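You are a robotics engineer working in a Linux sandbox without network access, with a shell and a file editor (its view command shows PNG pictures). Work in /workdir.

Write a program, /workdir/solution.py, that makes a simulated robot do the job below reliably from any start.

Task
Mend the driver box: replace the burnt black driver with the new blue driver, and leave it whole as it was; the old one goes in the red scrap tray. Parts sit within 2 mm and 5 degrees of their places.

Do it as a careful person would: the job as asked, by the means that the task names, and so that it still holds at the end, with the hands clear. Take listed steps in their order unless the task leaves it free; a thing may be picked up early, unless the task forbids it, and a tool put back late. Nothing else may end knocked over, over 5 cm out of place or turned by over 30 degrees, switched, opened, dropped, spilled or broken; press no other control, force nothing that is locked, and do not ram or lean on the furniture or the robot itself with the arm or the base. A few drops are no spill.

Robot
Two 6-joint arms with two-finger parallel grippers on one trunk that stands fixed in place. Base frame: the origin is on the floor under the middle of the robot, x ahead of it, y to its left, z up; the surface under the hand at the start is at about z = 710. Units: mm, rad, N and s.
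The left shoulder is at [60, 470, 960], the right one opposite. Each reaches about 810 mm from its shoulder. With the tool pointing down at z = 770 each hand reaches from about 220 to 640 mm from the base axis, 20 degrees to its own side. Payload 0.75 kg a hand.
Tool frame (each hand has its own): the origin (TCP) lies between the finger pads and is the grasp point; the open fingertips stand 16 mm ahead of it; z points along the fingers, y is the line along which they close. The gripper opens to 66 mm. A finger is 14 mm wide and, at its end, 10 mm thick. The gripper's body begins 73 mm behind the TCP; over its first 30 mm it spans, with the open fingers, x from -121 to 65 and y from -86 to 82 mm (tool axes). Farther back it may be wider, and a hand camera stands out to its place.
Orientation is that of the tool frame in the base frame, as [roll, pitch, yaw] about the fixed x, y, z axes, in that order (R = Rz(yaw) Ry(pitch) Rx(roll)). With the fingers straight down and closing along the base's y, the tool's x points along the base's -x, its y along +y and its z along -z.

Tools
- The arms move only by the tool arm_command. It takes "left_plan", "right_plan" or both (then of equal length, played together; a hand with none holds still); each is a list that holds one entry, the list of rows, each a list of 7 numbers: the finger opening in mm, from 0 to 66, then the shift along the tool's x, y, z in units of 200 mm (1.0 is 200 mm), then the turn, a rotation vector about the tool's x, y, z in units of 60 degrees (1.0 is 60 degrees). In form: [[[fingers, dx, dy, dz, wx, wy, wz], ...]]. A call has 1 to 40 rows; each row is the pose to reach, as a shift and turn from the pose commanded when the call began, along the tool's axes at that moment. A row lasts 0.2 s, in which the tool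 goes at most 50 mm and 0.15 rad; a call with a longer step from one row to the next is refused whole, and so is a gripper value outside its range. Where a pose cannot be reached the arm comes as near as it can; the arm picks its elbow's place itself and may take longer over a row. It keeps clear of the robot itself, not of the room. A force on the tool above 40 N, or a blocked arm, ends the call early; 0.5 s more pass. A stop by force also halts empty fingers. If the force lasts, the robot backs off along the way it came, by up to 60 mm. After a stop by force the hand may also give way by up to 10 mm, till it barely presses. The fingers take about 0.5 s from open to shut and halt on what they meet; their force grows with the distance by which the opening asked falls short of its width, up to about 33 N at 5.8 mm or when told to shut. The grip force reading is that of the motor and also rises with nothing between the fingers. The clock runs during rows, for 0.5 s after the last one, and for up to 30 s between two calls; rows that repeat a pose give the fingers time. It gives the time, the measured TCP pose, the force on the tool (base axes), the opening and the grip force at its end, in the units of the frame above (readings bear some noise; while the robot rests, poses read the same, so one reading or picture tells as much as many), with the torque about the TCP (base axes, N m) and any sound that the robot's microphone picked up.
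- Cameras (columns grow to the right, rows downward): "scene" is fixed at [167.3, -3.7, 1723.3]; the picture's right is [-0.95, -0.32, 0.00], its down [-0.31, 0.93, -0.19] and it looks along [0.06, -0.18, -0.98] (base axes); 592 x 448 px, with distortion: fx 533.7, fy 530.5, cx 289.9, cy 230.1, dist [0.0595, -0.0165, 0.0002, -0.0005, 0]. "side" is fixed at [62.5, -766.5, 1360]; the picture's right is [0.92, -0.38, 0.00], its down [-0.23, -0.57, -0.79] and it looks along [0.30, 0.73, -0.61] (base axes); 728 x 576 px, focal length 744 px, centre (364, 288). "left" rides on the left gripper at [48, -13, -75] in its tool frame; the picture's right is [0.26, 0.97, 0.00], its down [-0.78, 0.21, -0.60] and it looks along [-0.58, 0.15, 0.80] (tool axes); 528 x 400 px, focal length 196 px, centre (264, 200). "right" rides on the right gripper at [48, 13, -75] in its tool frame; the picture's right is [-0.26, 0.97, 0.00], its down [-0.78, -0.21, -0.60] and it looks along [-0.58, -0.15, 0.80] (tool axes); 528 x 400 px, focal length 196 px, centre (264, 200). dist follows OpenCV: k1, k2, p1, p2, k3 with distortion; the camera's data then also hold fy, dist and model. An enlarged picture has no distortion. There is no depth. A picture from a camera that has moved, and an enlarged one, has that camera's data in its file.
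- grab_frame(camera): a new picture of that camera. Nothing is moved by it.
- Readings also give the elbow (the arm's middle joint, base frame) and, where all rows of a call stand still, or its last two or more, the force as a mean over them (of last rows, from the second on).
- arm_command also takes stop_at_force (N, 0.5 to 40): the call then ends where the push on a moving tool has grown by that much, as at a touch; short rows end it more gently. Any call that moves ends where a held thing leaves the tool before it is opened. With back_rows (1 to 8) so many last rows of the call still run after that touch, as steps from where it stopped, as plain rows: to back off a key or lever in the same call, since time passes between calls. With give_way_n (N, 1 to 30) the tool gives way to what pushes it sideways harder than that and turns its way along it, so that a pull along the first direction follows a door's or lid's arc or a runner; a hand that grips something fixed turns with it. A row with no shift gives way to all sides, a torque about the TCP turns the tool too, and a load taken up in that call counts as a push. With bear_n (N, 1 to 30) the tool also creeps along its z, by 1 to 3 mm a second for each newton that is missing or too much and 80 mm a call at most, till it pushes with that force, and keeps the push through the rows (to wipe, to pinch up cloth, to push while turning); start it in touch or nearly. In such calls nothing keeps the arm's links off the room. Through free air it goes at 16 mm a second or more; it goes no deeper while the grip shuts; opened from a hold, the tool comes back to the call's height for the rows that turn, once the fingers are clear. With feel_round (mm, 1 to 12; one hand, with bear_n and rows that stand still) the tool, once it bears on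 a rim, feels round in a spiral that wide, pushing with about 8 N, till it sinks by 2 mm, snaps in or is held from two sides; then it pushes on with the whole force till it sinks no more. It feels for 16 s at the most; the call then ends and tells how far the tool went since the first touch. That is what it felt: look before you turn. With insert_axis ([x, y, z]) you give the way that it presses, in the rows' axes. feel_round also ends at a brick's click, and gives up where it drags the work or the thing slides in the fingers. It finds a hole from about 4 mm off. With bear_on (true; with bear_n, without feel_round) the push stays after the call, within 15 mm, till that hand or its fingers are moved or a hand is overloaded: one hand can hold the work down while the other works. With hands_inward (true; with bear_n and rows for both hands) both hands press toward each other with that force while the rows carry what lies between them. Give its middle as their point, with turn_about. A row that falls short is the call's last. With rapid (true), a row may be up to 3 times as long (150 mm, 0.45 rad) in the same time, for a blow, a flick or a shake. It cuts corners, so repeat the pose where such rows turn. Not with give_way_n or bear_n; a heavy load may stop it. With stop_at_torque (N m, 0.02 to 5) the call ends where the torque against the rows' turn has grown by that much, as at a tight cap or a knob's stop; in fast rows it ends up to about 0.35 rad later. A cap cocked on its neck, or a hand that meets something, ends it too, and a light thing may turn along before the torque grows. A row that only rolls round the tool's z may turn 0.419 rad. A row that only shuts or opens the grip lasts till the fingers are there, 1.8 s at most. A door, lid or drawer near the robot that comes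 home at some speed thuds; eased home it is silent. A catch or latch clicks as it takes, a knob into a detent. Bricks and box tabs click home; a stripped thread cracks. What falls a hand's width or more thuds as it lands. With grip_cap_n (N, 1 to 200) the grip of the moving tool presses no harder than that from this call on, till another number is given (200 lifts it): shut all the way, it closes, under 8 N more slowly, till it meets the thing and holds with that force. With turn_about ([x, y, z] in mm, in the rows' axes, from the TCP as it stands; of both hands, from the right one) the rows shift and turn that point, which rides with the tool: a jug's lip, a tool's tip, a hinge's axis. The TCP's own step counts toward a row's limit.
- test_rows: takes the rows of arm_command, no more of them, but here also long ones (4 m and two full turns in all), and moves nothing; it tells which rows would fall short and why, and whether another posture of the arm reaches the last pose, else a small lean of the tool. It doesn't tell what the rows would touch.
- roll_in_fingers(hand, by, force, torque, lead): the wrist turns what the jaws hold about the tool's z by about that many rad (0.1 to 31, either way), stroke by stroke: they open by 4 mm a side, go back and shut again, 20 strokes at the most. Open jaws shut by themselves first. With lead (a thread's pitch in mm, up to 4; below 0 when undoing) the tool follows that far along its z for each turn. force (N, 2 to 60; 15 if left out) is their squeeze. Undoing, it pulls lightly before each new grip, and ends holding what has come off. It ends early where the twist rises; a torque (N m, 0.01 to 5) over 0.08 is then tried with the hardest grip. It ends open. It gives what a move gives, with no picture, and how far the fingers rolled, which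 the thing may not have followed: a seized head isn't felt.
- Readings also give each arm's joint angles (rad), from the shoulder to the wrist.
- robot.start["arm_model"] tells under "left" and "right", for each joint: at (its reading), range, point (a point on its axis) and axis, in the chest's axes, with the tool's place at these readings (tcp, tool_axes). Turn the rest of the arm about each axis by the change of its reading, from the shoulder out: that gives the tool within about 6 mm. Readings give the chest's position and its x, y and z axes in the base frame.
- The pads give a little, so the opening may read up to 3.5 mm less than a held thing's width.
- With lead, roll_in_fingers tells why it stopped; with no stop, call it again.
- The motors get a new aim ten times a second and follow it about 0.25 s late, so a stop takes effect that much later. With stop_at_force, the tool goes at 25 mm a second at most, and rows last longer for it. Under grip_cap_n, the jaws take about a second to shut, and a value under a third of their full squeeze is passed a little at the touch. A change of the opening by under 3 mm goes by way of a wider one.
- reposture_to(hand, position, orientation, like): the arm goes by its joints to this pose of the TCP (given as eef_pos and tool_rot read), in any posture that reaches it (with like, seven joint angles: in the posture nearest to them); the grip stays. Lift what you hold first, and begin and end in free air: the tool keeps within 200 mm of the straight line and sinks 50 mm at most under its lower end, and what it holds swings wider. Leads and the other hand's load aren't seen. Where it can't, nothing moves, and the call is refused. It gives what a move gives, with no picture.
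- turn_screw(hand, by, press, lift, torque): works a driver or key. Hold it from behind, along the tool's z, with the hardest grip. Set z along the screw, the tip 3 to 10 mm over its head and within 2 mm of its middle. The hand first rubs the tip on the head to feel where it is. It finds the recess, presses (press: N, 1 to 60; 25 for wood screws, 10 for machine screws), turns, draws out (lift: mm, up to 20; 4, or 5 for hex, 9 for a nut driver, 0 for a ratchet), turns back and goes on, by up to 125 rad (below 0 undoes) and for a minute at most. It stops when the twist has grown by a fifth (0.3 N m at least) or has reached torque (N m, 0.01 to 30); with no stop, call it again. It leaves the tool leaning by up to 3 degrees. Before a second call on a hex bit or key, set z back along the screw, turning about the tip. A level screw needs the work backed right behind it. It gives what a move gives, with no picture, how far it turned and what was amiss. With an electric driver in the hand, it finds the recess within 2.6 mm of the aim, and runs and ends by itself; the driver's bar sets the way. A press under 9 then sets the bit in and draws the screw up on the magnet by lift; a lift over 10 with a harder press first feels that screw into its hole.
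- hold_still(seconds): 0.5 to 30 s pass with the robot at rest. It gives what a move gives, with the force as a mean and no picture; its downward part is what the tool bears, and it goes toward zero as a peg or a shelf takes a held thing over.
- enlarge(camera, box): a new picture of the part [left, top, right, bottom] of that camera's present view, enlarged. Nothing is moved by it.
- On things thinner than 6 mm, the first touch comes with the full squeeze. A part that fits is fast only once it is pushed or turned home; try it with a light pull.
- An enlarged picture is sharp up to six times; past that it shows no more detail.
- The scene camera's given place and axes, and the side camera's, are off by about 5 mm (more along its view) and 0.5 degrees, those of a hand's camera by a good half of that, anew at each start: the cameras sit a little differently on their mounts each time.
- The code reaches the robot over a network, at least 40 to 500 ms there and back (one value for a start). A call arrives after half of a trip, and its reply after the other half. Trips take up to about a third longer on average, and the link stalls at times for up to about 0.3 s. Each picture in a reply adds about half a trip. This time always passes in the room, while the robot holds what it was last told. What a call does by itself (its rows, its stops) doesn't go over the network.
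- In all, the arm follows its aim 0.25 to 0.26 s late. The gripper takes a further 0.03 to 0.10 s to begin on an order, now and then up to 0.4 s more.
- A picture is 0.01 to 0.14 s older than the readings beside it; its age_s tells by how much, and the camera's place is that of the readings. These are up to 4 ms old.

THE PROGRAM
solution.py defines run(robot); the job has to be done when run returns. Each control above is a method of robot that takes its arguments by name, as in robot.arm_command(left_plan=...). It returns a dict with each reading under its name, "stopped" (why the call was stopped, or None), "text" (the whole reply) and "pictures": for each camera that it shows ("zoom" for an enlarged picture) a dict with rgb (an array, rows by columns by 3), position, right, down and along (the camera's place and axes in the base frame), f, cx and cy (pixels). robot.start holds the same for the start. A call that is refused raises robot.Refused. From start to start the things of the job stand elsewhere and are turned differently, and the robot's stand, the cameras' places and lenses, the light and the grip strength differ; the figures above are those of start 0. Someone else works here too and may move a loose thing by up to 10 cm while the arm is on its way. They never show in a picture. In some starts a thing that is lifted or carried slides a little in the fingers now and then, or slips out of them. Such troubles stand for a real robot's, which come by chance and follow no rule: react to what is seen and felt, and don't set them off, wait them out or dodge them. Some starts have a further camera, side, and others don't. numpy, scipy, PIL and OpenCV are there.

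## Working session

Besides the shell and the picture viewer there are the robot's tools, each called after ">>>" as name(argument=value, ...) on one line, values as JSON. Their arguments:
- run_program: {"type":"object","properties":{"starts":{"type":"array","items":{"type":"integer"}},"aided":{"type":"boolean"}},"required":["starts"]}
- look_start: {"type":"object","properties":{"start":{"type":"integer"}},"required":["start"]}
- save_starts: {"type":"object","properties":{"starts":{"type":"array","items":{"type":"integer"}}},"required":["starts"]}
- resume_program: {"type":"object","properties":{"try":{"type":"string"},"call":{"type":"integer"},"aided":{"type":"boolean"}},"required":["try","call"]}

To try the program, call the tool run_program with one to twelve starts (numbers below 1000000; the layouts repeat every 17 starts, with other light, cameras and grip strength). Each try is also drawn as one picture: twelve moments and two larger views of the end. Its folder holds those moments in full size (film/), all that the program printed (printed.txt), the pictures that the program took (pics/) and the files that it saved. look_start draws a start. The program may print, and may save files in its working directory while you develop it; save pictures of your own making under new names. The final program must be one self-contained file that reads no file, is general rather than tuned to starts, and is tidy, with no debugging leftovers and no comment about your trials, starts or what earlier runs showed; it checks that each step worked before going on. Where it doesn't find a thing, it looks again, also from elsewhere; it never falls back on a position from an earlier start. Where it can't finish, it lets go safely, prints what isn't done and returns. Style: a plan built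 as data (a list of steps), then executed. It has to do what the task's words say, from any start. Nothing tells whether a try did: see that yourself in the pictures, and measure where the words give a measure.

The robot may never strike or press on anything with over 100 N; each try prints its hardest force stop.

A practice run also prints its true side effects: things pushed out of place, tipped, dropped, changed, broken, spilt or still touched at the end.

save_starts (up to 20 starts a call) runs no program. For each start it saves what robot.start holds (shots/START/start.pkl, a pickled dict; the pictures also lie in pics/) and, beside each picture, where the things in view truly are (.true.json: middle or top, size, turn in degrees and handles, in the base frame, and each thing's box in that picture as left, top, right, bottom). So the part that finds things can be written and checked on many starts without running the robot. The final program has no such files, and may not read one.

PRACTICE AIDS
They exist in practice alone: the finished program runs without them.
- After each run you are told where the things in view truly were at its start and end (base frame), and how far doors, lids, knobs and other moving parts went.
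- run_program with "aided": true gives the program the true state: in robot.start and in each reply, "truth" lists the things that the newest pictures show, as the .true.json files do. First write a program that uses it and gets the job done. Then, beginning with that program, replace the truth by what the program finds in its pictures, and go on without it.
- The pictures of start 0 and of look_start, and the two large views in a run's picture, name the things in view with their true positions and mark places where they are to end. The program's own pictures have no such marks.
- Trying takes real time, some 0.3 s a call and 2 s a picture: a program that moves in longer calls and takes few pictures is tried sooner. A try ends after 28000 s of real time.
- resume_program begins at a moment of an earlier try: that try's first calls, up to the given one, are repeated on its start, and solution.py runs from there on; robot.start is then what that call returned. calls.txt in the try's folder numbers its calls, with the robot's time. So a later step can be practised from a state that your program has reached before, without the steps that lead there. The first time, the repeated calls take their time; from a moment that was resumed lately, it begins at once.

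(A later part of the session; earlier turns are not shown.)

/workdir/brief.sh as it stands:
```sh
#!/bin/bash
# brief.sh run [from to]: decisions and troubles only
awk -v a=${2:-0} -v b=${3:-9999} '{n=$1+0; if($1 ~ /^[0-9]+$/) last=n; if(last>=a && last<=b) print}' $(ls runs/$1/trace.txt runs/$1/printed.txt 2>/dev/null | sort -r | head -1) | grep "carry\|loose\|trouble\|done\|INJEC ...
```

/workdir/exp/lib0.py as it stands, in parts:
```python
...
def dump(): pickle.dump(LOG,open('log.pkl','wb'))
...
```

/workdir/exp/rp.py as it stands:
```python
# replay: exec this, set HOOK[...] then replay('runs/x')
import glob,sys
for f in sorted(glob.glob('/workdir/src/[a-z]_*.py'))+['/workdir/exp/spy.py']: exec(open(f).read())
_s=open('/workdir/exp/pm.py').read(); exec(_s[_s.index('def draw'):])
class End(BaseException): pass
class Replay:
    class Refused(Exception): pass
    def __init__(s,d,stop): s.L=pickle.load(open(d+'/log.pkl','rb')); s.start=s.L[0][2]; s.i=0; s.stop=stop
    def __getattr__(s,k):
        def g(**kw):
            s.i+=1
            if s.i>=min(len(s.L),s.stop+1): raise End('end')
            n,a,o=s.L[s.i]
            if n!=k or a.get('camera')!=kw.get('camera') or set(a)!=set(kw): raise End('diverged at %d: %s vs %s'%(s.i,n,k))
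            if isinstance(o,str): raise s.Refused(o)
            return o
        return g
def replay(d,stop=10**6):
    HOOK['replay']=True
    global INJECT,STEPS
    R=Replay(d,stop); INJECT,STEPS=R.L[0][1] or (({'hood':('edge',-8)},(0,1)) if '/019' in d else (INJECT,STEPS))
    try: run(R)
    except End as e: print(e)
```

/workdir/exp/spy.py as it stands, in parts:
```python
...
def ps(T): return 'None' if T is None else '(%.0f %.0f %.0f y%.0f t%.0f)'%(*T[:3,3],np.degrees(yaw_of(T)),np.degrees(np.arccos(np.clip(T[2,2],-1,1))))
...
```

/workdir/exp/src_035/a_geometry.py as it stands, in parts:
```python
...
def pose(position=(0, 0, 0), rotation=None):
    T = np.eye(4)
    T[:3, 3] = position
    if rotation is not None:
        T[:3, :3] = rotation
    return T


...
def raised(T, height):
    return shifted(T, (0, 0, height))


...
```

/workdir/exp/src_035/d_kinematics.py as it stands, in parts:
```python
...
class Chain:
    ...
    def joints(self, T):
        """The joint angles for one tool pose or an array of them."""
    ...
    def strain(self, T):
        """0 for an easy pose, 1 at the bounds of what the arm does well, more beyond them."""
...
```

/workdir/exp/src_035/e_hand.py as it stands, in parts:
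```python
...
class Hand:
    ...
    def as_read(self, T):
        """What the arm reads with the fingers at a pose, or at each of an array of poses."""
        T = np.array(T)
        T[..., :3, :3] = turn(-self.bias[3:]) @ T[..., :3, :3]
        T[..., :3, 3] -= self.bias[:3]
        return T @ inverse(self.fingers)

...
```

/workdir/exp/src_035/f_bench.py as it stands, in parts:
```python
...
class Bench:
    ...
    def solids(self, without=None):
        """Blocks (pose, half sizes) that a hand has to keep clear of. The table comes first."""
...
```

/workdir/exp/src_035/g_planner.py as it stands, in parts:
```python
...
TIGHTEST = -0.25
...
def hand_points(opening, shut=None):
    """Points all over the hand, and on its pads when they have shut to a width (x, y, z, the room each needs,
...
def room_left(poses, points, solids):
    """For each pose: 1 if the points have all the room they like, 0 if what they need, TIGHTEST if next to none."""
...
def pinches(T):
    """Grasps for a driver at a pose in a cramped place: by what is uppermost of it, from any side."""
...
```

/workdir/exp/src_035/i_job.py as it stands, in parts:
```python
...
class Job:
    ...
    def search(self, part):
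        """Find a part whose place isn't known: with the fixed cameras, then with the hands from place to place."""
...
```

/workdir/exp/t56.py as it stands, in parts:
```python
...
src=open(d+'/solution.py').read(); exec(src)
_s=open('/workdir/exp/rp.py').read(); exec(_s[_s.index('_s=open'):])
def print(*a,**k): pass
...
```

>>> run_program(starts=[212,213,214,215,216,217,218,219,220,221,222,223])

```text
start 212: the program ran to its end; ended at 411 s after 121 calls; force stops 0; side effects: none; picture: runs/036_start212/film.png
truly, at the start (base frame, mm): blue driver middle [455.0, -3.0, 768.0], turned -90.0 degrees; blue driver middle [455.0, -41.0, 768.0], turned -90.0 degrees; blue driver middle [563.0, -56.0, 722.0], turned -75.0 degrees; blue driver middle [455.0, -117.0, 768.0], turned -90.0 degrees; white slotted hood middle [455.0, -60.0, 770.0], turned -90.0 degrees; burnt black driver middle [455.0, -79.0, 768.0], turned -90.0 degrees; red scrap tray top [405.0, -260.0, 714.0], turned -90.0 degrees; green spares tray middle [405.0, 130.0, 714.0], turned -90.0 degrees; stepper driver box middle [455.0, -60.0, 736.0], turned -90.0 degrees; red scrap tray middle [405.0, -260.0, 722.0], turned -90.0 degrees
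truly, at the end (base frame, mm): blue driver middle [455.0, -3.0, 768.0], turned -90.0 degrees; blue driver middle [455.0, -41.0, 768.0], turned -90.0 degrees; blue driver middle [617.0, -20.0, 722.0], turned -76.0 degrees; blue driver middle [455.0, -117.0, 768.0], turned -90.0 degrees; white slotted hood middle [526.0, -267.0, 727.0], turned -90.0 degrees; burnt black driver middle [409.0, -256.0, 726.0], turned -121.0 degrees; red scrap tray top [405.0, -260.0, 714.0], turned -90.0 degrees; red scrap tray middle [405.0, -260.0, 722.0], turned -90.0 degrees; green spares tray middle [405.0, 130.0, 714.0], turned -90.0 degrees; stepper driver box middle [455.0, -60.0, 736.0], turned -90.0 degrees
trouble: no hand can carry the new driver from where it is
trouble: no hand can carry the new driver from where it is
trouble: no hand can carry the new driver from where it is
trouble: no hand can carry the new driver from where it is
trouble: no hand can carry the new driver from where it is
trouble: no hand can carry the new driver from where it is
trouble: no hand can carry the new driver from where it is
not done: plug the new driver in; put the hood back; move the hands clear
calls 121 pics 57 robot time 410.7 real 712 cpu 117

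start 213: the program ran to its end; ended at 372 s after 143 calls; force stops 0; side effects: none; picture: runs/036_start213/film.png
truly, at the start (base frame, mm): blue driver middle [455.0, -3.0, 768.0], turned -90.0 degrees; blue driver middle [455.0, -41.0, 768.0], turned -90.0 degrees; blue driver middle [496.0, 109.0, 726.0], turned -106.0 degrees; blue driver middle [455.0, -117.0, 768.0], turned -90.0 degrees; white slotted hood middle [455.0, -60.0, 770.0], turned -90.0 degrees; burnt black driver middle [455.0, -79.0, 768.0], turned -90.0 degrees; red scrap tray top [405.0, -260.0, 714.0], turned -90.0 degrees; red scrap tray middle [405.0, -260.0, 722.0], turned -90.0 degrees; stepper driver box middle [455.0, -60.0, 736.0], turned -90.0 degrees; green spares tray middle [477.0, 137.0, 714.0], turned -84.0 degrees; leaflet middle [710.0, -7.0, 843.0], turned -72.0 degrees
truly, at the end (base frame, mm): blue driver middle [455.0, -3.0, 768.0], turned -90.0 degrees; blue driver middle [455.0, -41.0, 768.0], turned -90.0 degrees; blue driver middle [455.0, -79.0, 767.0], turned -90.0 degrees; blue driver middle [455.0, -117.0, 768.0], turned -90.0 degrees; white slotted hood middle [455.0, -60.0, 770.0], turned -90.0 degrees; burnt black driver middle [405.0, -256.0, 726.0], turned -91.0 degrees; red scrap tray top [405.0, -260.0, 714.0], turned -90.0 degrees; red scrap tray middle [405.0, -260.0, 722.0], turned -90.0 degrees; green spares tray middle [477.0, 137.0, 714.0], turned -84.0 degrees; stepper driver box middle [455.0, -60.0, 736.0], turned -90.0 degrees
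calls 143 pics 46 robot time 372.3 real 733 cpu 125

start 214: the program ran to its end; ended at 309 s after 132 calls; force stops 0; side effects: none; picture: runs/036_start214/film.png
truly, at the start (base frame, mm): blue driver middle [405.0, 147.0, 768.0], turned -90.0 degrees; blue driver middle [405.0, 109.0, 768.0], turned -90.0 degrees; blue driver middle [504.0, 247.0, 722.0], turned 32.0 degrees; blue driver middle [405.0, 33.0, 768.0], turned -90.0 degrees; white slotted hood middle [405.0, 90.0, 770.0], turned -90.0 degrees; burnt black driver middle [405.0, 71.0, 768.0], turned -90.0 degrees; red scrap tray top [355.0, -110.0, 714.0], turned -90.0 degrees; red scrap tray middle [355.0, -110.0, 722.0], turned -90.0 degrees; stepper driver box middle [405.0, 90.0, 736.0], turned -90.0 degrees; green spares tray middle [355.0, 280.0, 714.0], turned -90.0 degrees; leaflet middle [735.0, -41.0, 843.0], turned -94.0 degrees
truly, at the end (base frame, mm): blue driver middle [405.0, 146.0, 768.0], turned -90.0 degrees; blue driver middle [405.0, 108.0, 768.0], turned -90.0 degrees; blue driver middle [405.0, 70.0, 767.0], turned -90.0 degrees; blue driver middle [405.0, 32.0, 768.0], turned -90.0 degrees; white slotted hood middle [405.0, 89.0, 770.0], turned -90.0 degrees; burnt black driver middle [369.0, -110.0, 726.0], turned -156.0 degrees; red scrap tray top [355.0, -110.0, 714.0], turned -90.0 degrees; green spares tray middle [355.0, 280.0, 714.0], turned -90.0 degrees; stepper driver box middle [405.0, 89.0, 736.0], turned -90.0 degrees; red scrap tray middle [355.0, -110.0, 722.0], turned -90.0 degrees
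calls 132 pics 47 robot time 309.3 real 624 cpu 101

start 215: the program ran to its end; ended at 391 s after 157 calls; force stops 0; side effects: none; picture: runs/036_start215/film.png
truly, at the start (base frame, mm): blue driver middle [455.0, 47.0, 768.0], turned -90.0 degrees; blue driver middle [455.0, 9.0, 768.0], turned -90.0 degrees; blue driver middle [497.0, -148.0, 722.0], turned 172.0 degrees; blue driver middle [455.0, -67.0, 768.0], turned -90.0 degrees; white slotted hood middle [455.0, -10.0, 770.0], turned -90.0 degrees; burnt black driver middle [455.0, -29.0, 768.0], turned -90.0 degrees; red scrap tray top [405.0, -210.0, 714.0], turned -90.0 degrees; stepper driver box middle [455.0, -10.0, 736.0], turned -90.0 degrees; green spares tray middle [405.0, 180.0, 714.0], turned -90.0 degrees; red scrap tray middle [405.0, -210.0, 722.0], turned -90.0 degrees
truly, at the end (base frame, mm): blue driver middle [455.0, 47.0, 768.0], turned -90.0 degrees; blue driver middle [455.0, 9.0, 768.0], turned -90.0 degrees; blue driver middle [455.0, -29.0, 767.0], turned -90.0 degrees; blue driver middle [455.0, -67.0, 768.0], turned -90.0 degrees; white slotted hood middle [455.0, -10.0, 770.0], turned -90.0 degrees; burnt black driver middle [404.0, -207.0, 726.0], turned -120.0 degrees; red scrap tray top [405.0, -210.0, 714.0], turned -90.0 degrees; red scrap tray middle [405.0, -210.0, 722.0], turned -90.0 degrees; green spares tray middle [405.0, 180.0, 714.0], turned -90.0 degrees
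trouble: the left arm stopped: stopped in row 5 (left hand): the held thing left the tool; the commanded pose is now the measured one
trouble: the hood slipped out of the fingers
calls 157 pics 51 robot time 390.5 real 699 cpu 103

start 216: the program ran to its end; ended at 984 s after 271 calls; force stops 0; side effects: none; picture: runs/036_start216/film.png
truly, at the start (base frame, mm): blue driver middle [355.0, 97.0, 768.0], turned -90.0 degrees; blue driver middle [355.0, 59.0, 768.0], turned -90.0 degrees; blue driver middle [455.0, 139.0, 722.0], turned -45.0 degrees; blue driver middle [355.0, -17.0, 768.0], turned -90.0 degrees; white slotted hood middle [355.0, 40.0, 770.0], turned -90.0 degrees; burnt black driver middle [355.0, 21.0, 768.0], turned -90.0 degrees; red scrap tray top [305.0, -160.0, 714.0], turned -90.0 degrees; red scrap tray middle [305.0, -160.0, 722.0], turned -90.0 degrees; stepper driver box middle [355.0, 40.0, 736.0], turned -90.0 degrees; green spares tray middle [305.0, 230.0, 714.0], turned -90.0 degrees; leaflet middle [629.0, -51.0, 843.0], turned -98.0 degrees
truly, at the end (base frame, mm): blue driver middle [355.0, 96.0, 768.0], turned -90.0 degrees; blue driver middle [355.0, 58.0, 768.0], turned -90.0 degrees; blue driver middle [355.0, 20.0, 767.0], turned -90.0 degrees; blue driver middle [355.0, -18.0, 768.0], turned -90.0 degrees; white slotted hood middle [355.0, 39.0, 770.0], turned -90.0 degrees; burnt black driver middle [324.0, -157.0, 726.0], turned -120.0 degrees; red scrap tray top [305.0, -160.0, 714.0], turned -90.0 degrees; green spares tray middle [305.0, 230.0, 714.0], turned -90.0 degrees; red scrap tray middle [305.0, -160.0, 722.0], turned -90.0 degrees; stepper driver box middle [355.0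, 39.0, 736.0], turned -90.0 degrees
trouble: the hood does not go in
trouble: the box is not where it was
trouble: the left arm stopped: stopped in row 5 (left hand): the held thing left the tool; the commanded pose is now the measured one
trouble: the hood slipped out of the fingers
trouble: the hood does not get to its place
calls 271 pics 98 robot time 983.9 real 1565 cpu 362

start 217: the program ran to its end; ended at 319 s after 132 calls; force stops 0; side effects: none; picture: runs/036_start217/film.png
truly, at the start (base frame, mm): blue driver middle [455.0, -53.0, 768.0], turned -90.0 degrees; blue driver middle [455.0, -91.0, 768.0], turned -90.0 degrees; blue driver middle [555.0, 23.0, 722.0], turned 77.0 degrees; blue driver middle [455.0, -167.0, 768.0], turned -90.0 degrees; white slotted hood middle [455.0, -110.0, 770.0], turned -90.0 degrees; burnt black driver middle [455.0, -129.0, 768.0], turned -90.0 degrees; red scrap tray top [405.0, -310.0, 714.0], turned -90.0 degrees; red scrap tray middle [405.0, -310.0, 722.0], turned -90.0 degrees; green spares tray middle [405.0, 80.0, 714.0], turned -90.0 degrees; stepper driver box middle [455.0, -110.0, 736.0], turned -90.0 degrees; leaflet middle [774.0, -189.0, 843.0], turned -87.0 degrees
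truly, at the end (base frame, mm): blue driver middle [455.0, -53.0, 768.0], turned -90.0 degrees; blue driver middle [455.0, -91.0, 768.0], turned -90.0 degrees; blue driver middle [455.0, -129.0, 767.0], turned -90.0 degrees; blue driver middle [455.0, -167.0, 768.0], turned -90.0 degrees; white slotted hood middle [455.0, -110.0, 770.0], turned -90.0 degrees; burnt black driver middle [408.0, -310.0, 726.0], turned -90.0 degrees; red scrap tray top [405.0, -310.0, 714.0], turned -90.0 degrees; red scrap tray middle [405.0, -310.0, 722.0], turned -90.0 degrees; stepper driver box middle [455.0, -110.0, 736.0], turned -90.0 degrees; green spares tray middle [405.0, 80.0, 714.0], turned -90.0 degrees
calls 132 pics 45 robot time 319.4 real 631 cpu 106

start 218: the program ran to its end; ended at 311 s after 124 calls; force stops 0; side effects: none; picture: runs/036_start218/film.png
truly, at the start (base frame, mm): blue driver middle [405.0, -3.0, 768.0], turned -90.0 degrees; blue driver middle [405.0, -41.0, 768.0], turned -90.0 degrees; blue driver middle [463.0, 144.0, 722.0], turned -170.0 degrees; blue driver middle [405.0, -117.0, 768.0], turned -90.0 degrees; white slotted hood middle [405.0, -60.0, 770.0], turned -90.0 degrees; burnt black driver middle [405.0, -79.0, 768.0], turned -90.0 degrees; red scrap tray top [355.0, -260.0, 714.0], turned -90.0 degrees; red scrap tray middle [355.0, -260.0, 722.0], turned -90.0 degrees; green spares tray middle [355.0, 130.0, 714.0], turned -90.0 degrees; stepper driver box middle [405.0, -60.0, 736.0], turned -90.0 degrees; leaflet middle [658.0, -169.0, 843.0], turned -91.0 degrees
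truly, at the end (base frame, mm): blue driver middle [405.0, -3.0, 768.0], turned -90.0 degrees; blue driver middle [405.0, -41.0, 768.0], turned -90.0 degrees; blue driver middle [405.0, -79.0, 767.0], turned -90.0 degrees; blue driver middle [405.0, -117.0, 768.0], turned -90.0 degrees; white slotted hood middle [405.0, -60.0, 770.0], turned -90.0 degrees; burnt black driver middle [360.0, -251.0, 726.0], turned -96.0 degrees; red scrap tray top [355.0, -260.0, 714.0], turned -90.0 degrees; red scrap tray middle [355.0, -260.0, 722.0], turned -90.0 degrees; green spares tray middle [355.0, 130.0, 714.0], turned -90.0 degrees; stepper driver box middle [405.0, -60.0, 736.0], turned -90.0 degrees
calls 124 pics 44 robot time 310.9 real 577 cpu 82

start 219: the program ran to its end; ended at 311 s after 103 calls; force stops 0; side effects: none; picture: runs/036_start219/film.png
truly, at the start (base frame, mm): blue driver middle [355.0, -3.0, 768.0], turned -90.0 degrees; blue driver middle [355.0, -41.0, 768.0], turned -90.0 degrees; blue driver middle [460.0, 126.0, 722.0], turned -84.0 degrees; blue driver middle [355.0, -117.0, 768.0], turned -90.0 degrees; white slotted hood middle [355.0, -60.0, 770.0], turned -90.0 degrees; burnt black driver middle [355.0, -79.0, 768.0], turned -90.0 degrees; red scrap tray top [305.0, -260.0, 714.0], turned -90.0 degrees; red scrap tray middle [305.0, -260.0, 722.0], turned -90.0 degrees; stepper driver box middle [355.0, -60.0, 736.0], turned -90.0 degrees; green spares tray middle [305.0, 130.0, 714.0], turned -90.0 degrees; leaflet middle [607.0, 49.0, 843.0], turned -93.0 degrees
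truly, at the end (base frame, mm): blue driver middle [355.0, -3.0, 768.0], turned -90.0 degrees; blue driver middle [355.0, -41.0, 768.0], turned -90.0 degrees; blue driver middle [355.0, -79.0, 767.0], turned -90.0 degrees; blue driver middle [355.0, -117.0, 768.0], turned -90.0 degrees; white slotted hood middle [355.0, -60.0, 770.0], turned -90.0 degrees; burnt black driver middle [308.0, -261.0, 726.0], turned -90.0 degrees; red scrap tray top [305.0, -260.0, 714.0], turned -90.0 degrees; red scrap tray middle [305.0, -260.0, 722.0], turned -90.0 degrees; green spares tray middle [305.0, 130.0, 714.0], turned -90.0 degrees; stepper driver box middle [355.0, -60.0, 736.0], turned -90.0 degrees
calls 103 pics 38 robot time 310.3 real 601 cpu 93

start 220: the program ran to its end; ended at 289 s after 103 calls; force stops 0; side effects: none; picture: runs/036_start220/film.png
truly, at the start (base frame, mm): blue driver middle [305.0, -3.0, 768.0], turned -90.0 degrees; blue driver middle [305.0, -41.0, 768.0], turned -90.0 degrees; blue driver middle [338.0, 117.0, 722.0], turned -21.0 degrees; blue driver middle [305.0, -117.0, 768.0], turned -90.0 degrees; white slotted hood middle [305.0, -60.0, 770.0], turned -90.0 degrees; burnt black driver middle [305.0, -79.0, 768.0], turned -90.0 degrees; red scrap tray top [255.0, -260.0, 714.0], turned -90.0 degrees; stepper driver box middle [305.0, -60.0, 736.0], turned -90.0 degrees; green spares tray middle [255.0, 130.0, 714.0], turned -90.0 degrees; leaflet middle [595.0, 6.0, 843.0], turned -87.0 degrees; red scrap tray middle [255.0, -260.0, 722.0], turned -90.0 degrees
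truly, at the end (base frame, mm): blue driver middle [305.0, -3.0, 768.0], turned -90.0 degrees; blue driver middle [305.0, -41.0, 768.0], turned -90.0 degrees; blue driver middle [305.0, -79.0, 767.0], turned -90.0 degrees; blue driver middle [305.0, -117.0, 768.0], turned -90.0 degrees; white slotted hood middle [305.0, -60.0, 770.0], turned -90.0 degrees; burnt black driver middle [253.0, -255.0, 726.0], turned -92.0 degrees; red scrap tray top [255.0, -260.0, 714.0], turned -90.0 degrees; red scrap tray middle [255.0, -260.0, 722.0], turned -90.0 degrees; green spares tray middle [255.0, 130.0, 714.0], turned -90.0 degrees; stepper driver box middle [305.0, -60.0, 736.0], turned -90.0 degrees
calls 103 pics 39 robot time 288.4 real 581 cpu 97

start 221: the program ran to its end; ended at 274 s after 123 calls; force stops 0; side effects: none; picture: runs/036_start221/film.png
truly, at the start (base frame, mm): blue driver middle [305.0, -3.0, 768.0], turned -90.0 degrees; blue driver middle [305.0, -41.0, 768.0], turned -90.0 degrees; blue driver middle [299.0, 138.0, 726.0], turned -18.0 degrees; blue driver middle [305.0, -117.0, 768.0], turned -90.0 degrees; white slotted hood middle [305.0, -60.0, 770.0], turned -90.0 degrees; burnt black driver middle [305.0, -79.0, 768.0], turned -90.0 degrees; red scrap tray top [255.0, -260.0, 714.0], turned -90.0 degrees; leaflet middle [590.0, -185.0, 843.0], turned -75.0 degrees; green spares tray middle [267.0, 122.0, 714.0], turned -114.0 degrees; stepper driver box middle [305.0, -60.0, 736.0], turned -90.0 degrees; red scrap tray middle [255.0, -260.0, 722.0], turned -90.0 degrees
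truly, at the end (base frame, mm): blue driver middle [305.0, -3.0, 768.0], turned -90.0 degrees; blue driver middle [305.0, -41.0, 768.0], turned -90.0 degrees; blue driver middle [305.0, -79.0, 768.0], turned -89.0 degrees; blue driver middle [305.0, -117.0, 768.0], turned -90.0 degrees; white slotted hood middle [305.0, -60.0, 770.0], turned -90.0 degrees; burnt black driver middle [258.0, -258.0, 726.0], turned -89.0 degrees; red scrap tray top [255.0, -260.0, 714.0], turned -90.0 degrees; red scrap tray middle [255.0, -260.0, 722.0], turned -90.0 degrees; leaflet middle [590.0, -185.0, 843.0], turned -75.0 degrees; stepper driver box middle [305.0, -60.0, 736.0], turned -90.0 degrees; green spares tray middle [267.0, 122.0, 714.0], turned -114.0 degrees
calls 123 pics 42 robot time 273.5 real 543 cpu 76

start 222: the program ran to its end; ended at 386 s after 125 calls; force stops 0; side effects: none; picture: runs/036_start222/film.png
truly, at the start (base frame, mm): blue driver middle [455.0, -3.0, 768.0], turned -90.0 degrees; blue driver middle [455.0, -41.0, 768.0], turned -90.0 degrees; blue driver middle [554.0, -67.0, 722.0], turned 93.0 degrees; blue driver middle [455.0, -117.0, 768.0], turned -90.0 degrees; white slotted hood middle [455.0, -60.0, 770.0], turned -90.0 degrees; burnt black driver middle [455.0, -79.0, 768.0], turned -90.0 degrees; red scrap tray top [405.0, -260.0, 714.0], turned -90.0 degrees; red scrap tray middle [405.0, -260.0, 722.0], turned -90.0 degrees; stepper driver box middle [455.0, -60.0, 736.0], turned -90.0 degrees; green spares tray middle [405.0, 130.0, 714.0], turned -90.0 degrees
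truly, at the end (base frame, mm): blue driver middle [455.0, -3.0, 768.0], turned -90.0 degrees; blue driver middle [455.0, -41.0, 768.0], turned -90.0 degrees; blue driver middle [455.0, -79.0, 767.0], turned -90.0 degrees; blue driver middle [455.0, -117.0, 768.0], turned -90.0 degrees; white slotted hood middle [455.0, -60.0, 770.0], turned -90.0 degrees; burnt black driver middle [404.0, -261.0, 726.0], turned -90.0 degrees; red scrap tray top [405.0, -260.0, 714.0], turned -90.0 degrees; red scrap tray middle [405.0, -260.0, 722.0], turned -90.0 degrees; green spares tray middle [405.0, 130.0, 714.0], turned -90.0 degrees; stepper driver box middle [455.0, -60.0, 736.0], turned -90.0 degrees
calls 125 pics 45 robot time 385.4 real 718 cpu 123

start 223: the program ran to its end; ended at 315 s after 114 calls; force stops 0; side effects: none; picture: runs/036_start223/film.png
truly, at the start (base frame, mm): blue driver middle [355.0, 47.0, 768.0], turned -90.0 degrees; blue driver middle [355.0, 9.0, 768.0], turned -90.0 degrees; blue driver middle [481.0, -77.0, 722.0], turned 46.0 degrees; blue driver middle [355.0, -67.0, 768.0], turned -90.0 degrees; white slotted hood middle [355.0, -10.0, 770.0], turned -90.0 degrees; burnt black driver middle [355.0, -29.0, 768.0], turned -90.0 degrees; red scrap tray top [305.0, -210.0, 714.0], turned -90.0 degrees; green spares tray middle [305.0, 180.0, 714.0], turned -90.0 degrees; stepper driver box middle [355.0, -10.0, 736.0], turned -90.0 degrees; red scrap tray middle [305.0, -210.0, 722.0], turned -90.0 degrees; leaflet middle [660.0, -89.0, 843.0], turned -92.0 degrees
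truly, at the end (base frame, mm): blue driver middle [355.0, 47.0, 768.0], turned -90.0 degrees; blue driver middle [355.0, 9.0, 768.0], turned -90.0 degrees; blue driver middle [355.0, -29.0, 767.0], turned -90.0 degrees; blue driver middle [355.0, -67.0, 768.0], turned -90.0 degrees; white slotted hood middle [355.0, -10.0, 770.0], turned -90.0 degrees; burnt black driver middle [306.0, -207.0, 726.0], turned -89.0 degrees; red scrap tray top [305.0, -210.0, 714.0], turned -90.0 degrees; red scrap tray middle [305.0, -210.0, 722.0], turned -90.0 degrees; green spares tray middle [305.0, 180.0, 714.0], turned -90.0 degrees
calls 114 pics 42 robot time 315.0 real 650 cpu 125
```

```bash
cd /workdir; ./heard.sh 036; cat src/d_kinematics.py; ./brief.sh 036_start212 60 999 | head -30
```

```text
runs/036_start212: | pop | | pop | 
runs/036_start213: | pop | | pop | snap <0.75> | snap | | 
runs/036_start214: | pop | | pop | snap <0.86> | snap | | 
runs/036_start215: | pop | | pop | snap <0.92> | snap | | 
runs/036_start216: | pop | | pop | snap <0.92> | snap | | 
runs/036_start217: | pop | | pop | snap <0.88> | snap | | 
runs/036_start218: | pop | | pop | snap <0.78> | snap | | 
runs/036_start219: | pop | | pop | snap <0.85> | snap | | 
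runs/036_start220: | pop | | pop | snap <0.91> | snap | | 
runs/036_start221: | pop | | pop | snap <0.90> | snap | | 
runs/036_start222: | pop | | pop | snap <0.84> | snap | | 
runs/036_start223: | pop | | pop | snap <0.88> | snap | | 
# ---------------------------------------------------------------- the arms' kinematics

DOWN = np.diag([-1.0, 1.0, -1.0])


def pointing_down(heading=0.0, tilt=0.0):
    """A tool orientation: the hand camera looks along heading, and tilt swings the fingers that way too."""
    return turn((0, 0, heading)) @ DOWN @ turn((0, -tilt, 0))


class Chain:
    """An arm with a ball wrist, elbow up. Its joints: swing, shoulder, elbow, forearm roll, wrist, hand roll."""

    FLANGE = turn((0, -np.pi / 2, 0)) @ DOWN

    def __init__(self, start, side):
        model = start["arm_model"][side]
        chest = pose(start["chest position"], np.array(start["chest axes"], float).T)
        _, shoulder, _, elbow, _, wrist, _ = apply(chest, model["point"])
        self.shoulder = shoulder
        self.upper_arm, self.forearm = length(elbow - shoulder), length(wrist - elbow)
        self.hand = length(apply(chest, model["tcp"]) - wrist)
        self.most_bend, self.most_roll = model["range"][5][1], model["range"][6][1]
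        self.most_dip = np.arcsin((shoulder - elbow)[2] / self.upper_arm) + model["range"][1][1] - model["at"][1]

    def span(self, T):
        return T[..., :3, 3] - self.hand * T[..., :3, 2] - self.shoulder

    def joints(self, T):
        """The joint angles for one tool pose or an array of them."""
        x, y, z = np.moveaxis(self.span(T), -1, 0)
        a, b = self.upper_arm, self.forearm
        elbow = np.arccos(np.clip((x * x + y * y + z * z - a * a - b * b) / (2 * a * b), -1, 0.9995))
        swing = np.arctan2(y, x)
        shoulder = -np.arctan2(z, np.hypot(x, y)) - np.arctan2(b * np.sin(elbow), a + b * np.cos(elbow))
        forearm = Rotation.from_euler("ZY", np.stack([swing, shoulder + elbow], -1)).as_matrix()
        M = np.swapaxes(forearm, -1, -2) @ T[..., :3, :3] @ self.FLANGE.T
        wrist = np.arctan2(M[..., 1, 0], -M[..., 2, 0]), np.arccos(np.clip(M[..., 0, 0], -1, 1))
        return np.stack([swing, shoulder, elbow, *wrist, np.arctan2(M[..., 0, 1], M[..., 0, 2])], -1)

    def forward(self, joints):
        """The tool's pose and its Jacobian (mm, rad)."""
        R, point, axes, points = np.eye(3), self.shoulder, [], []
        links = (0, self.upper_arm, self.forearm, 0, 0, self.hand)
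        for axis, angle, link in zip(np.eye(3)[[2, 1, 1, 0, 1, 0]], joints, links):
            axes.append(R @ axis)
            points.append(point)
            R = R @ turn(axis * angle)
            point = point + link * R[:, 0]
        return pose(point, R @ self.FLANGE), np.hstack([np.cross(axes, point - np.array(points)), axes]).T

    def strain(self, T):
        """0 for an easy pose, 1 at the bounds of what the arm does well, more beyond them."""
        span = np.linalg.norm(self.span(T), axis=-1)
        _, dip, _, twist, bend, roll = np.moveaxis(self.joints(T), -1, 0)
        full = self.upper_arm + self.forearm
        return np.max([(span - full + 66) / 52, (290 - span) / 80, (dip - self.most_dip + 0.25) / 0.22,
                       (np.abs(twist) - 0.8) / 0.7, (0.7 - bend) / 0.4, (bend - self.most_bend + 0.4) / 0.28,
                       (np.abs(roll) - self.most_roll + 0.6) / 0.42, np.zeros_like(span)], axis=0)


63 179.5 loose new driver right True (614 -14 710 y14 t0) []
trouble: no hand can carry the new driver from where it is
69 197.3 loose new driver scene True (615 -20 710 y14 t0) []
trouble: no hand can carry the new driver from where it is
78 233.5 loose new driver scene True (614 -20 710 y14 t0) []
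trouble: no hand can carry the new driver from where it is
87 269.2 loose new driver scene True (615 -20 710 y14 t0) []
trouble: no hand can carry the new driver from where it is
96 305.0 loose new driver scene True (615 -20 710 y14 t0) []
trouble: no hand can carry the new driver from where it is
105 340.1 loose new driver scene True (615 -20 710 y14 t0) []
trouble: no hand can carry the new driver from where it is
114 375.4 loose new driver scene True (615 -20 710 y14 t0) []
trouble: no hand can carry the new driver from where it is
not done: plug the new driver in; put the hood back; move the hands clear
calls 121 pics 57 robot time 410.7 real 712 cpu 117
```

View /workdir/runs/036_start212/film.png

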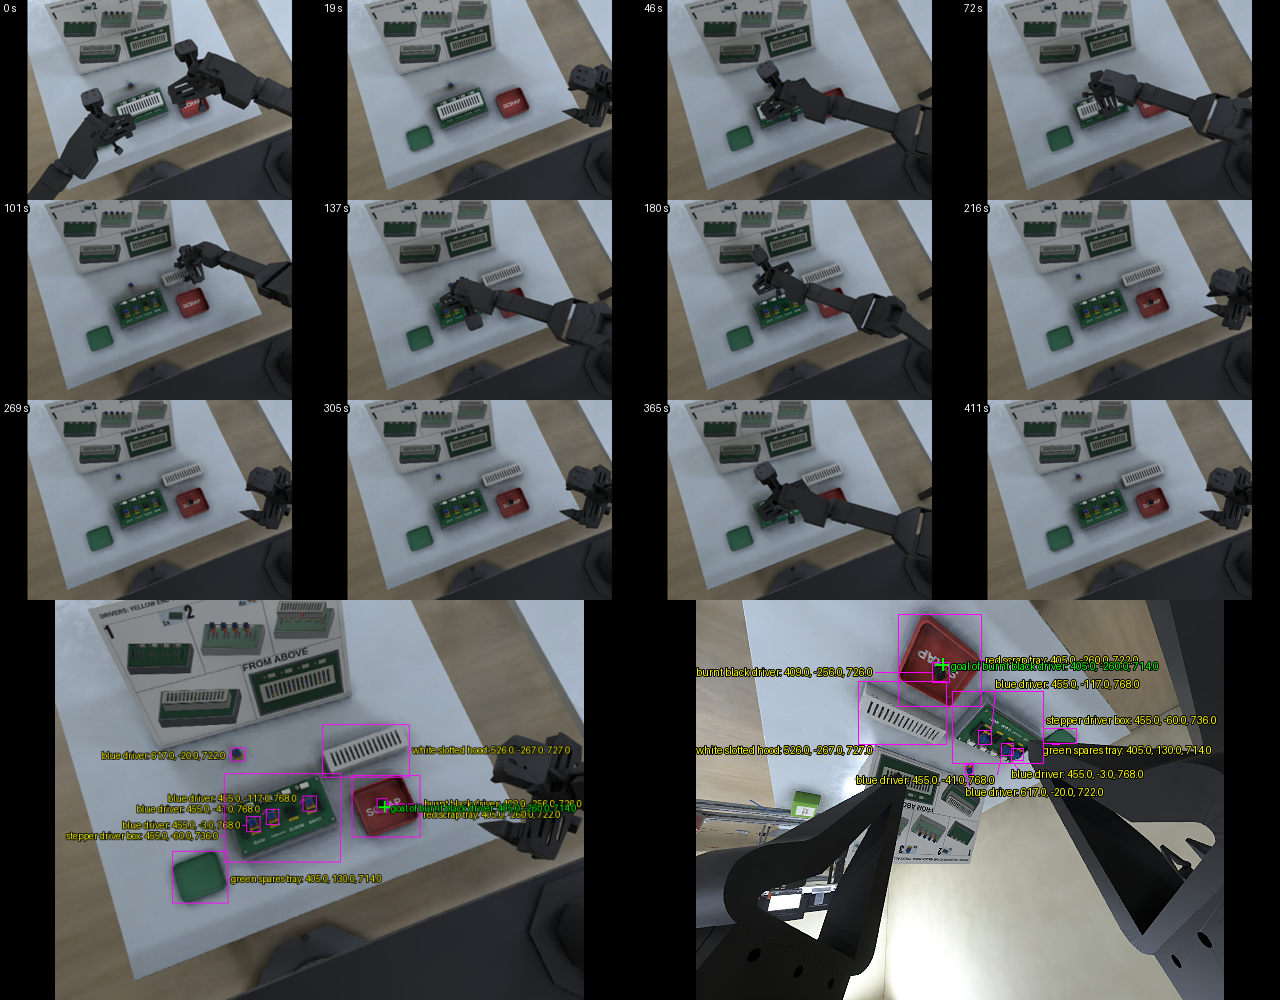

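```bash
cd /workdir; cat > /tmp/r2.py <<'E'
exec(open('/workdir/exp/rp.py').read())
import io,contextlib
S={}
_pc=plan_carry
def plan_carry(b,hands,p,*a):
    try: return _pc(b,hands,p,*a)
    except Trouble:
        S.update(b=b,hands=hands,p=p)
        for h in hands: h.robot=None
        pickle.dump((b.box,b.leaflet,b.scrap_tray,b.spares_tray,b.hood.pose,p.pose,b.table,[(h.bias,h.fingers) for h in hands]),open('/tmp/s212.pkl','wb'))
        raise End('x')
with contextlib.redirect_stdout(io.StringIO()) as f: replay('/workdir/runs/036_start212',72)
print=builtins.print
b,hands,p=S['b'],S['hands'],S['p']
print(ps(p.pose),ps(b.leaflet),ps(b.box))
for h in hands:
    c=h.chain; full=c.upper_arm+c.forearm
    print(h.side,c.shoulder,c.upper_arm,c.forearm,c.hand,c.most_dip,c.most_bend,c.most_roll,h.bias)
    G=p.grasps+pinches(p.pose)
    P=np.array([p.pose@g.pose for g in G]); R=h.as_read(P)
    span=np.linalg.norm(c.span(R),axis=-1); q=c.joints(R); st=np.maximum(c.strain(R),c.strain(raised(R,30)))
    room=np.array([room_left([T],hand_points(g.opening,g.width),b.solids(p))[0] for T,g in zip(P,G)])
    for k in np.argsort(st+9*(room<TIGHTEST))[:8]: print('  ',k<len(p.grasps),ps(P[k]),'strain %.2f room %.2f slack %.0f dipmargin %.2f'%(st[k],room[k],full-span[k],c.most_dip-q[k,1]),q[k])
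E
python /tmp/r2.py
```

```text
(614 -14 710 y14 t0) (670 -80 710 y-3 t0) (454 -61 752 y0 t0)
left [ 60.09 470.09 960.1 ] 305.8977963305587 299.98120539707685 199.72005407650073 -0.1531660829431677 2.19911 3.05433 [-3.49  1.57  3.21 -0.01  0.01  0.02]
   True (610 -6 739 y121 t130) strain 1.69 room -0.18 slack 11 dipmargin -0.12 [-0.63 -0.03  0.38 -0.68  0.5   0.91]
   False (609 -9 744 y-40 t140) strain 1.94 room 0.36 slack 2 dipmargin -0.18 [-0.72  0.02  0.17  0.01  0.68  3.14]
   False (609 -9 740 y-40 t140) strain 2.02 room 0.11 slack 2 dipmargin -0.19 [-0.72  0.04  0.15  0.01  0.68  3.14]
   False (612 -9 745 y120 t150) strain 2.05 room 1.00 slack -38 dipmargin -0.20 [-0.66  0.05  0.03 -0.22  1.02  0.48]
   False (611 -9 745 y130 t150) strain 2.05 room 1.00 slack -32 dipmargin -0.20 [-0.69  0.05  0.03 -0.11  0.98  0.25]
   False (609 -12 745 y160 t150) strain 2.06 room 0.97 slack -37 dipmargin -0.20 [-0.77  0.05  0.03  0.24  1.02 -0.48]
   False (610 -10 745 y140 t150) strain 2.06 room 1.00 slack -30 dipmargin -0.20 [-0.72  0.05  0.03  0.01  0.97  0.  ]
   False (610 -11 745 y150 t150) strain 2.06 room 0.97 slack -31 dipmargin -0.20 [-0.75  0.05  0.03  0.13  0.98 -0.24]
right [  59.91 -469.91  960.1 ] 305.8460078201243 299.9391664546996 199.71534743290303 -0.15288122775254237 2.19911 3.05433 [-0.86 -2.1   0.41  0.01  0.04 -0.  ]
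   False (609 -18 744 y-140 t140) strain 1.21 room 0.58 slack 19 dipmargin -0.02 [ 0.69 -0.14  0.5  -0.05  0.49  0.01]
   False (609 -18 740 y-140 t140) strain 1.25 room 0.36 slack 18 dipmargin -0.03 [ 0.69 -0.13  0.49 -0.05  0.48  0.02]
   False (608 -17 744 y-150 t140) strain 1.27 room 0.27 slack 17 dipmargin -0.03 [ 0.73 -0.12  0.47 -0.32  0.53  0.42]
   False (610 -19 744 y-130 t140) strain 1.29 room 0.68 slack 16 dipmargin -0.03 [ 0.65 -0.12  0.46  0.23  0.53 -0.39]
   True (608 -17 740 y-149 t140) strain 1.30 room 0.31 slack 17 dipmargin -0.04 [ 0.73 -0.12  0.47 -0.29  0.52  0.36]
   False (608 -17 740 y-150 t140) strain 1.32 room 0.26 slack 16 dipmargin -0.04 [ 0.73 -0.11  0.46 -0.32  0.53  0.42]
   False (610 -19 740 y-130 t140) strain 1.33 room 0.60 slack 15 dipmargin -0.04 [ 0.65 -0.11  0.45  0.23  0.53 -0.39]
   False (608 -16 744 y-160 t140) strain 1.51 room -0.01 slack 10 dipmargin -0.08 [ 0.77 -0.07  0.36 -0.49  0.66  0.71]
```

```bash
cd /workdir; cat > /tmp/mv.py <<'E'
import glob,re,collections,numpy as np
base={}
n=0
for d in sorted(glob.glob('runs/0[2-3]*_start*')):
    try: L=open(d+'/trace.txt').read().splitlines()
    except Exception: continue
    pts=[]
    for l in L:
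        if 'INJECT' in l and pts and stage or ('new driver slipped' in l): break
        stage=any('carry new' in x for x in L[:L.index(l)])
        m=re.search(r'loose new driver (\w+) True \((\S+) (\S+) ',l)
        if m: pts.append((m[1],float(m[2]),float(m[3])))
        if re.search(r'hold True',l) and stage: break
    if len(pts)<2: continue
    n+=1
    a=np.array(pts[0][1:]); b=np.array(pts[-1][1:])
    if np.linalg.norm(a-b)>25: print(d,a,b,'moved %.0f'%np.linalg.norm(a-b),'radius %.0f'%np.linalg.norm(b),'from shoulder %.0f'%min(np.linalg.norm(b-(60,s)) for s in(470,-470)))
print(n)
E
python /tmp/mv.py; grep -l "box is not where" runs/0[23]*/trace.txt | tr '\n' ' '
```

```text
runs/020_start102 [308. 151.] [277. 142.] moved 32 radius 311 from shoulder 393
runs/021_start105 [429. 169.] [449. 231.] moved 65 radius 505 from shoulder 457
runs/021_start108 [538. 246.] [575. 192.] moved 65 radius 606 from shoulder 585
runs/022_start113 [ 495. -142.] [ 506. -233.] moved 92 radius 557 from shoulder 505
runs/029_start146 [502. 246.] [504. 178.] moved 68 radius 535 from shoulder 531
runs/030_start206 [491. -81.] [ 484. -138.] moved 57 radius 503 from shoulder 539
runs/032_start172 [479. -68.] [533. -68.] moved 54 radius 537 from shoulder 621
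runs/033_start165 [442. 125.] [465.  50.] moved 78 radius 468 from shoulder 583
runs/035_start180 [513. 248.] [538. 191.] moved 62 radius 571 from shoulder 553
runs/036_start212 [562. -56.] [615. -20.] moved 64 radius 615 from shoulder 715
runs/036_start216 [462. 153.] [467. 100.] moved 53 radius 478 from shoulder 550
106
runs/024_start117/trace.txt runs/026_start117/trace.txt runs/029_start144/trace.txt runs/033_start156/trace.txt runs/033_start180/trace.txt runs/034_start174/trace.txt runs/036_start216/trace.txt 
```

```bash
cd /workdir; ./brief.sh 036_start216 100 999 'offset' | cut -c1-130 | head -120
```

```text
done: plug the new driver in
100 281.6 carry hood left grasp (0 0 34 y90 t180) firm True to (363 52 752 y0 t0) True
102 287.8 loose hood left True (395 336 710 y-1 t0) []
104 291.1 loose hood left True (395 336 710 y-1 t0) []
109 299.9 carry hood left grasp (-0 0 34 y90 t180) firm True to (363 52 752 y0 t0) True
113 316.8 offset [0.7 -4.8 40.3 | -1.1 -0.0 -0.1]
115 327.5 offset [0.7 1.9 14.7 | 0.4 0.0 -0.3]
117 330.6 offset [1.5 0.6 8.9 | -0.4 -0.2 0.1]
120 335.3 offset [1.5 -3.2 9.1 | -0.0 -0.5 -0.4]
123 340.1 offset [-0.2 1.9 8.4 | -0.4 -0.2 -0.1]
126 344.9 offset [-0.8 -0.8 7.8 | -0.8 -0.2 -0.1]
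132 359.8 offset [-1.1 -0.4 18.6 | -3.0 -0.4 -0.0]
134 363.3 offset [0.8 0.7 8.3 | -0.7 -0.1 0.1]
140 378.6 offset [0.7 -4.2 19.3 | -3.7 -1.1 0.1]
142 382.6 offset [-0.0 -0.6 8.9 | -0.4 -0.0 0.2]
148 397.9 offset [0.2 -4.4 18.8 | -3.5 -0.6 0.3]
150 401.8 offset [0.2 -1.0 7.3 | -1.7 0.3 0.2]
153 406.9 offset [0.2 2.3 8.2 | -0.4 0.2 0.1]
trouble: the hood does not go in
160 428.4 carry hood left grasp (0 -3 37 y89 t166) firm True to (346 54 752 y0 t0) True
trouble: the box is not where it was
169 481.2 carry hood left grasp (-0 -5 40 y90 t166) firm True to (467 193 710 y0 t0) False
179 527.4 loose hood left True (471 192 710 y0 t0) []
179 527.4 carry hood left grasp (0 2 34 y-90 t170) firm True to (345 53 752 y0 t0) True
181 536.4 loose hood left True (478 192 710 y-0 t0) []
183 539.6 loose hood left True (478 192 710 y-0 t0) []
[187] [] stopped in row 5 (left hand): the held thing left the tool; the commanded pose is now the measured one
trouble: the left arm stopped: stopped in row 5 (left hand): the held thing left the tool; the commanded pose is now the measured 
trouble: the hood slipped out of the fingers
196 560.3 loose hood scene True (458 190 710 y0 t0) []
202 601.9 carry hood left grasp (-0 -2 34 y-90 t170) firm True to (345 52 752 y1 t0) True
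205 627.2 loose hood left True (478 196 710 y-0 t0) []
205 627.2 carry hood left grasp (-0 4 33 y90 t160) firm True to (345 52 752 y1 t0) True
207 642.9 loose hood left True (466 192 710 y-1 t0) []
207 642.9 carry hood left grasp (-0 -2 34 y-90 t170) firm True to (345 52 752 y1 t0) True
209 658.9 loose hood left True (478 196 710 y-0 t0) []
209 658.9 carry hood left grasp (-0 4 33 y90 t160) firm True to (345 52 752 y1 t0) True
211 675.6 loose hood left True (466 191 710 y-1 t0) []
211 675.6 carry hood left grasp (-0 -2 34 y-90 t170) firm True to (345 52 752 y1 t0) True
213 691.6 loose hood left True (478 196 710 y-0 t0) []
213 691.6 carry hood left grasp (-0 4 33 y90 t160) firm True to (345 52 752 y1 t0) True
215 707.8 loose hood left True (466 192 710 y-1 t0) []
215 707.8 carry hood left grasp (-0 -2 34 y-90 t170) firm True to (345 52 752 y1 t0) True
217 724.9 loose hood left True (478 196 710 y-1 t0) []
217 724.9 carry hood left grasp (-0 4 33 y90 t160) firm True to (345 52 752 y1 t0) True
219 742.4 loose hood left True (466 192 710 y-1 t0) []
219 742.4 carry hood left grasp (-0 -2 34 y-90 t170) firm True to (345 52 752 y1 t0) True
221 757.8 loose hood left True (478 196 710 y-1 t0) []
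221 757.8 carry hood left grasp (-0 4 33 y90 t160) firm True to (345 52 752 y1 t0) True
223 773.9 loose hood left True (466 191 710 y-1 t0) []
223 773.9 carry hood left grasp (-0 -2 34 y-90 t170) firm True to (345 52 752 y1 t0) True
225 790.6 loose hood left True (478 196 710 y-1 t0) []
225 790.6 carry hood left grasp (-0 4 33 y90 t160) firm True to (345 52 752 y1 t0) True
227 806.8 loose hood left True (466 192 710 y-1 t0) []
227 806.8 carry hood left grasp (-0 -2 34 y-90 t170) firm True to (345 52 752 y1 t0) True
229 822.9 loose hood left True (478 196 710 y-1 t0) []
229 822.9 carry hood left grasp (-0 4 33 y90 t160) firm True to (345 52 752 y1 t0) True
231 838.8 loose hood left True (466 192 710 y-1 t0) []
231 838.8 carry hood left grasp (-0 -2 34 y-90 t170) firm True to (345 52 752 y1 t0) True
233 854.3 loose hood left True (478 196 710 y-1 t0) []
233 854.3 carry hood left grasp (-0 4 33 y90 t160) firm True to (345 52 752 y1 t0) True
235 870.0 loose hood left True (466 191 710 y-1 t0) []
trouble: the hood does not get to its place
245 911.4 carry hood left grasp (-0 4 33 y90 t160) firm True to (346 54 752 y0 t0) True
248 932.6 loose hood left True (470 193 710 y-1 t0) []
250 935.6 loose hood left True (469 193 710 y-1 t0) []
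257 947.6 carry hood left grasp (-0 4 33 y90 t160) firm True to (346 54 752 y0 t0) True
261 955.9 offset [3.2 -2.2 46.8 | -0.2 -0.1 0.1]
263 959.4 offset [1.1 0.4 18.2 | -0.2 -0.1 0.3]
265 963.1 offset [-0.3 0.4 4.7 | 0.5 -0.3 0.0]
[266] ['heard: snap'] None
done: put the hood back
done: move the hands clear
calls 271 pics 98 robot time 983.9 real 1565 cpu 362
```

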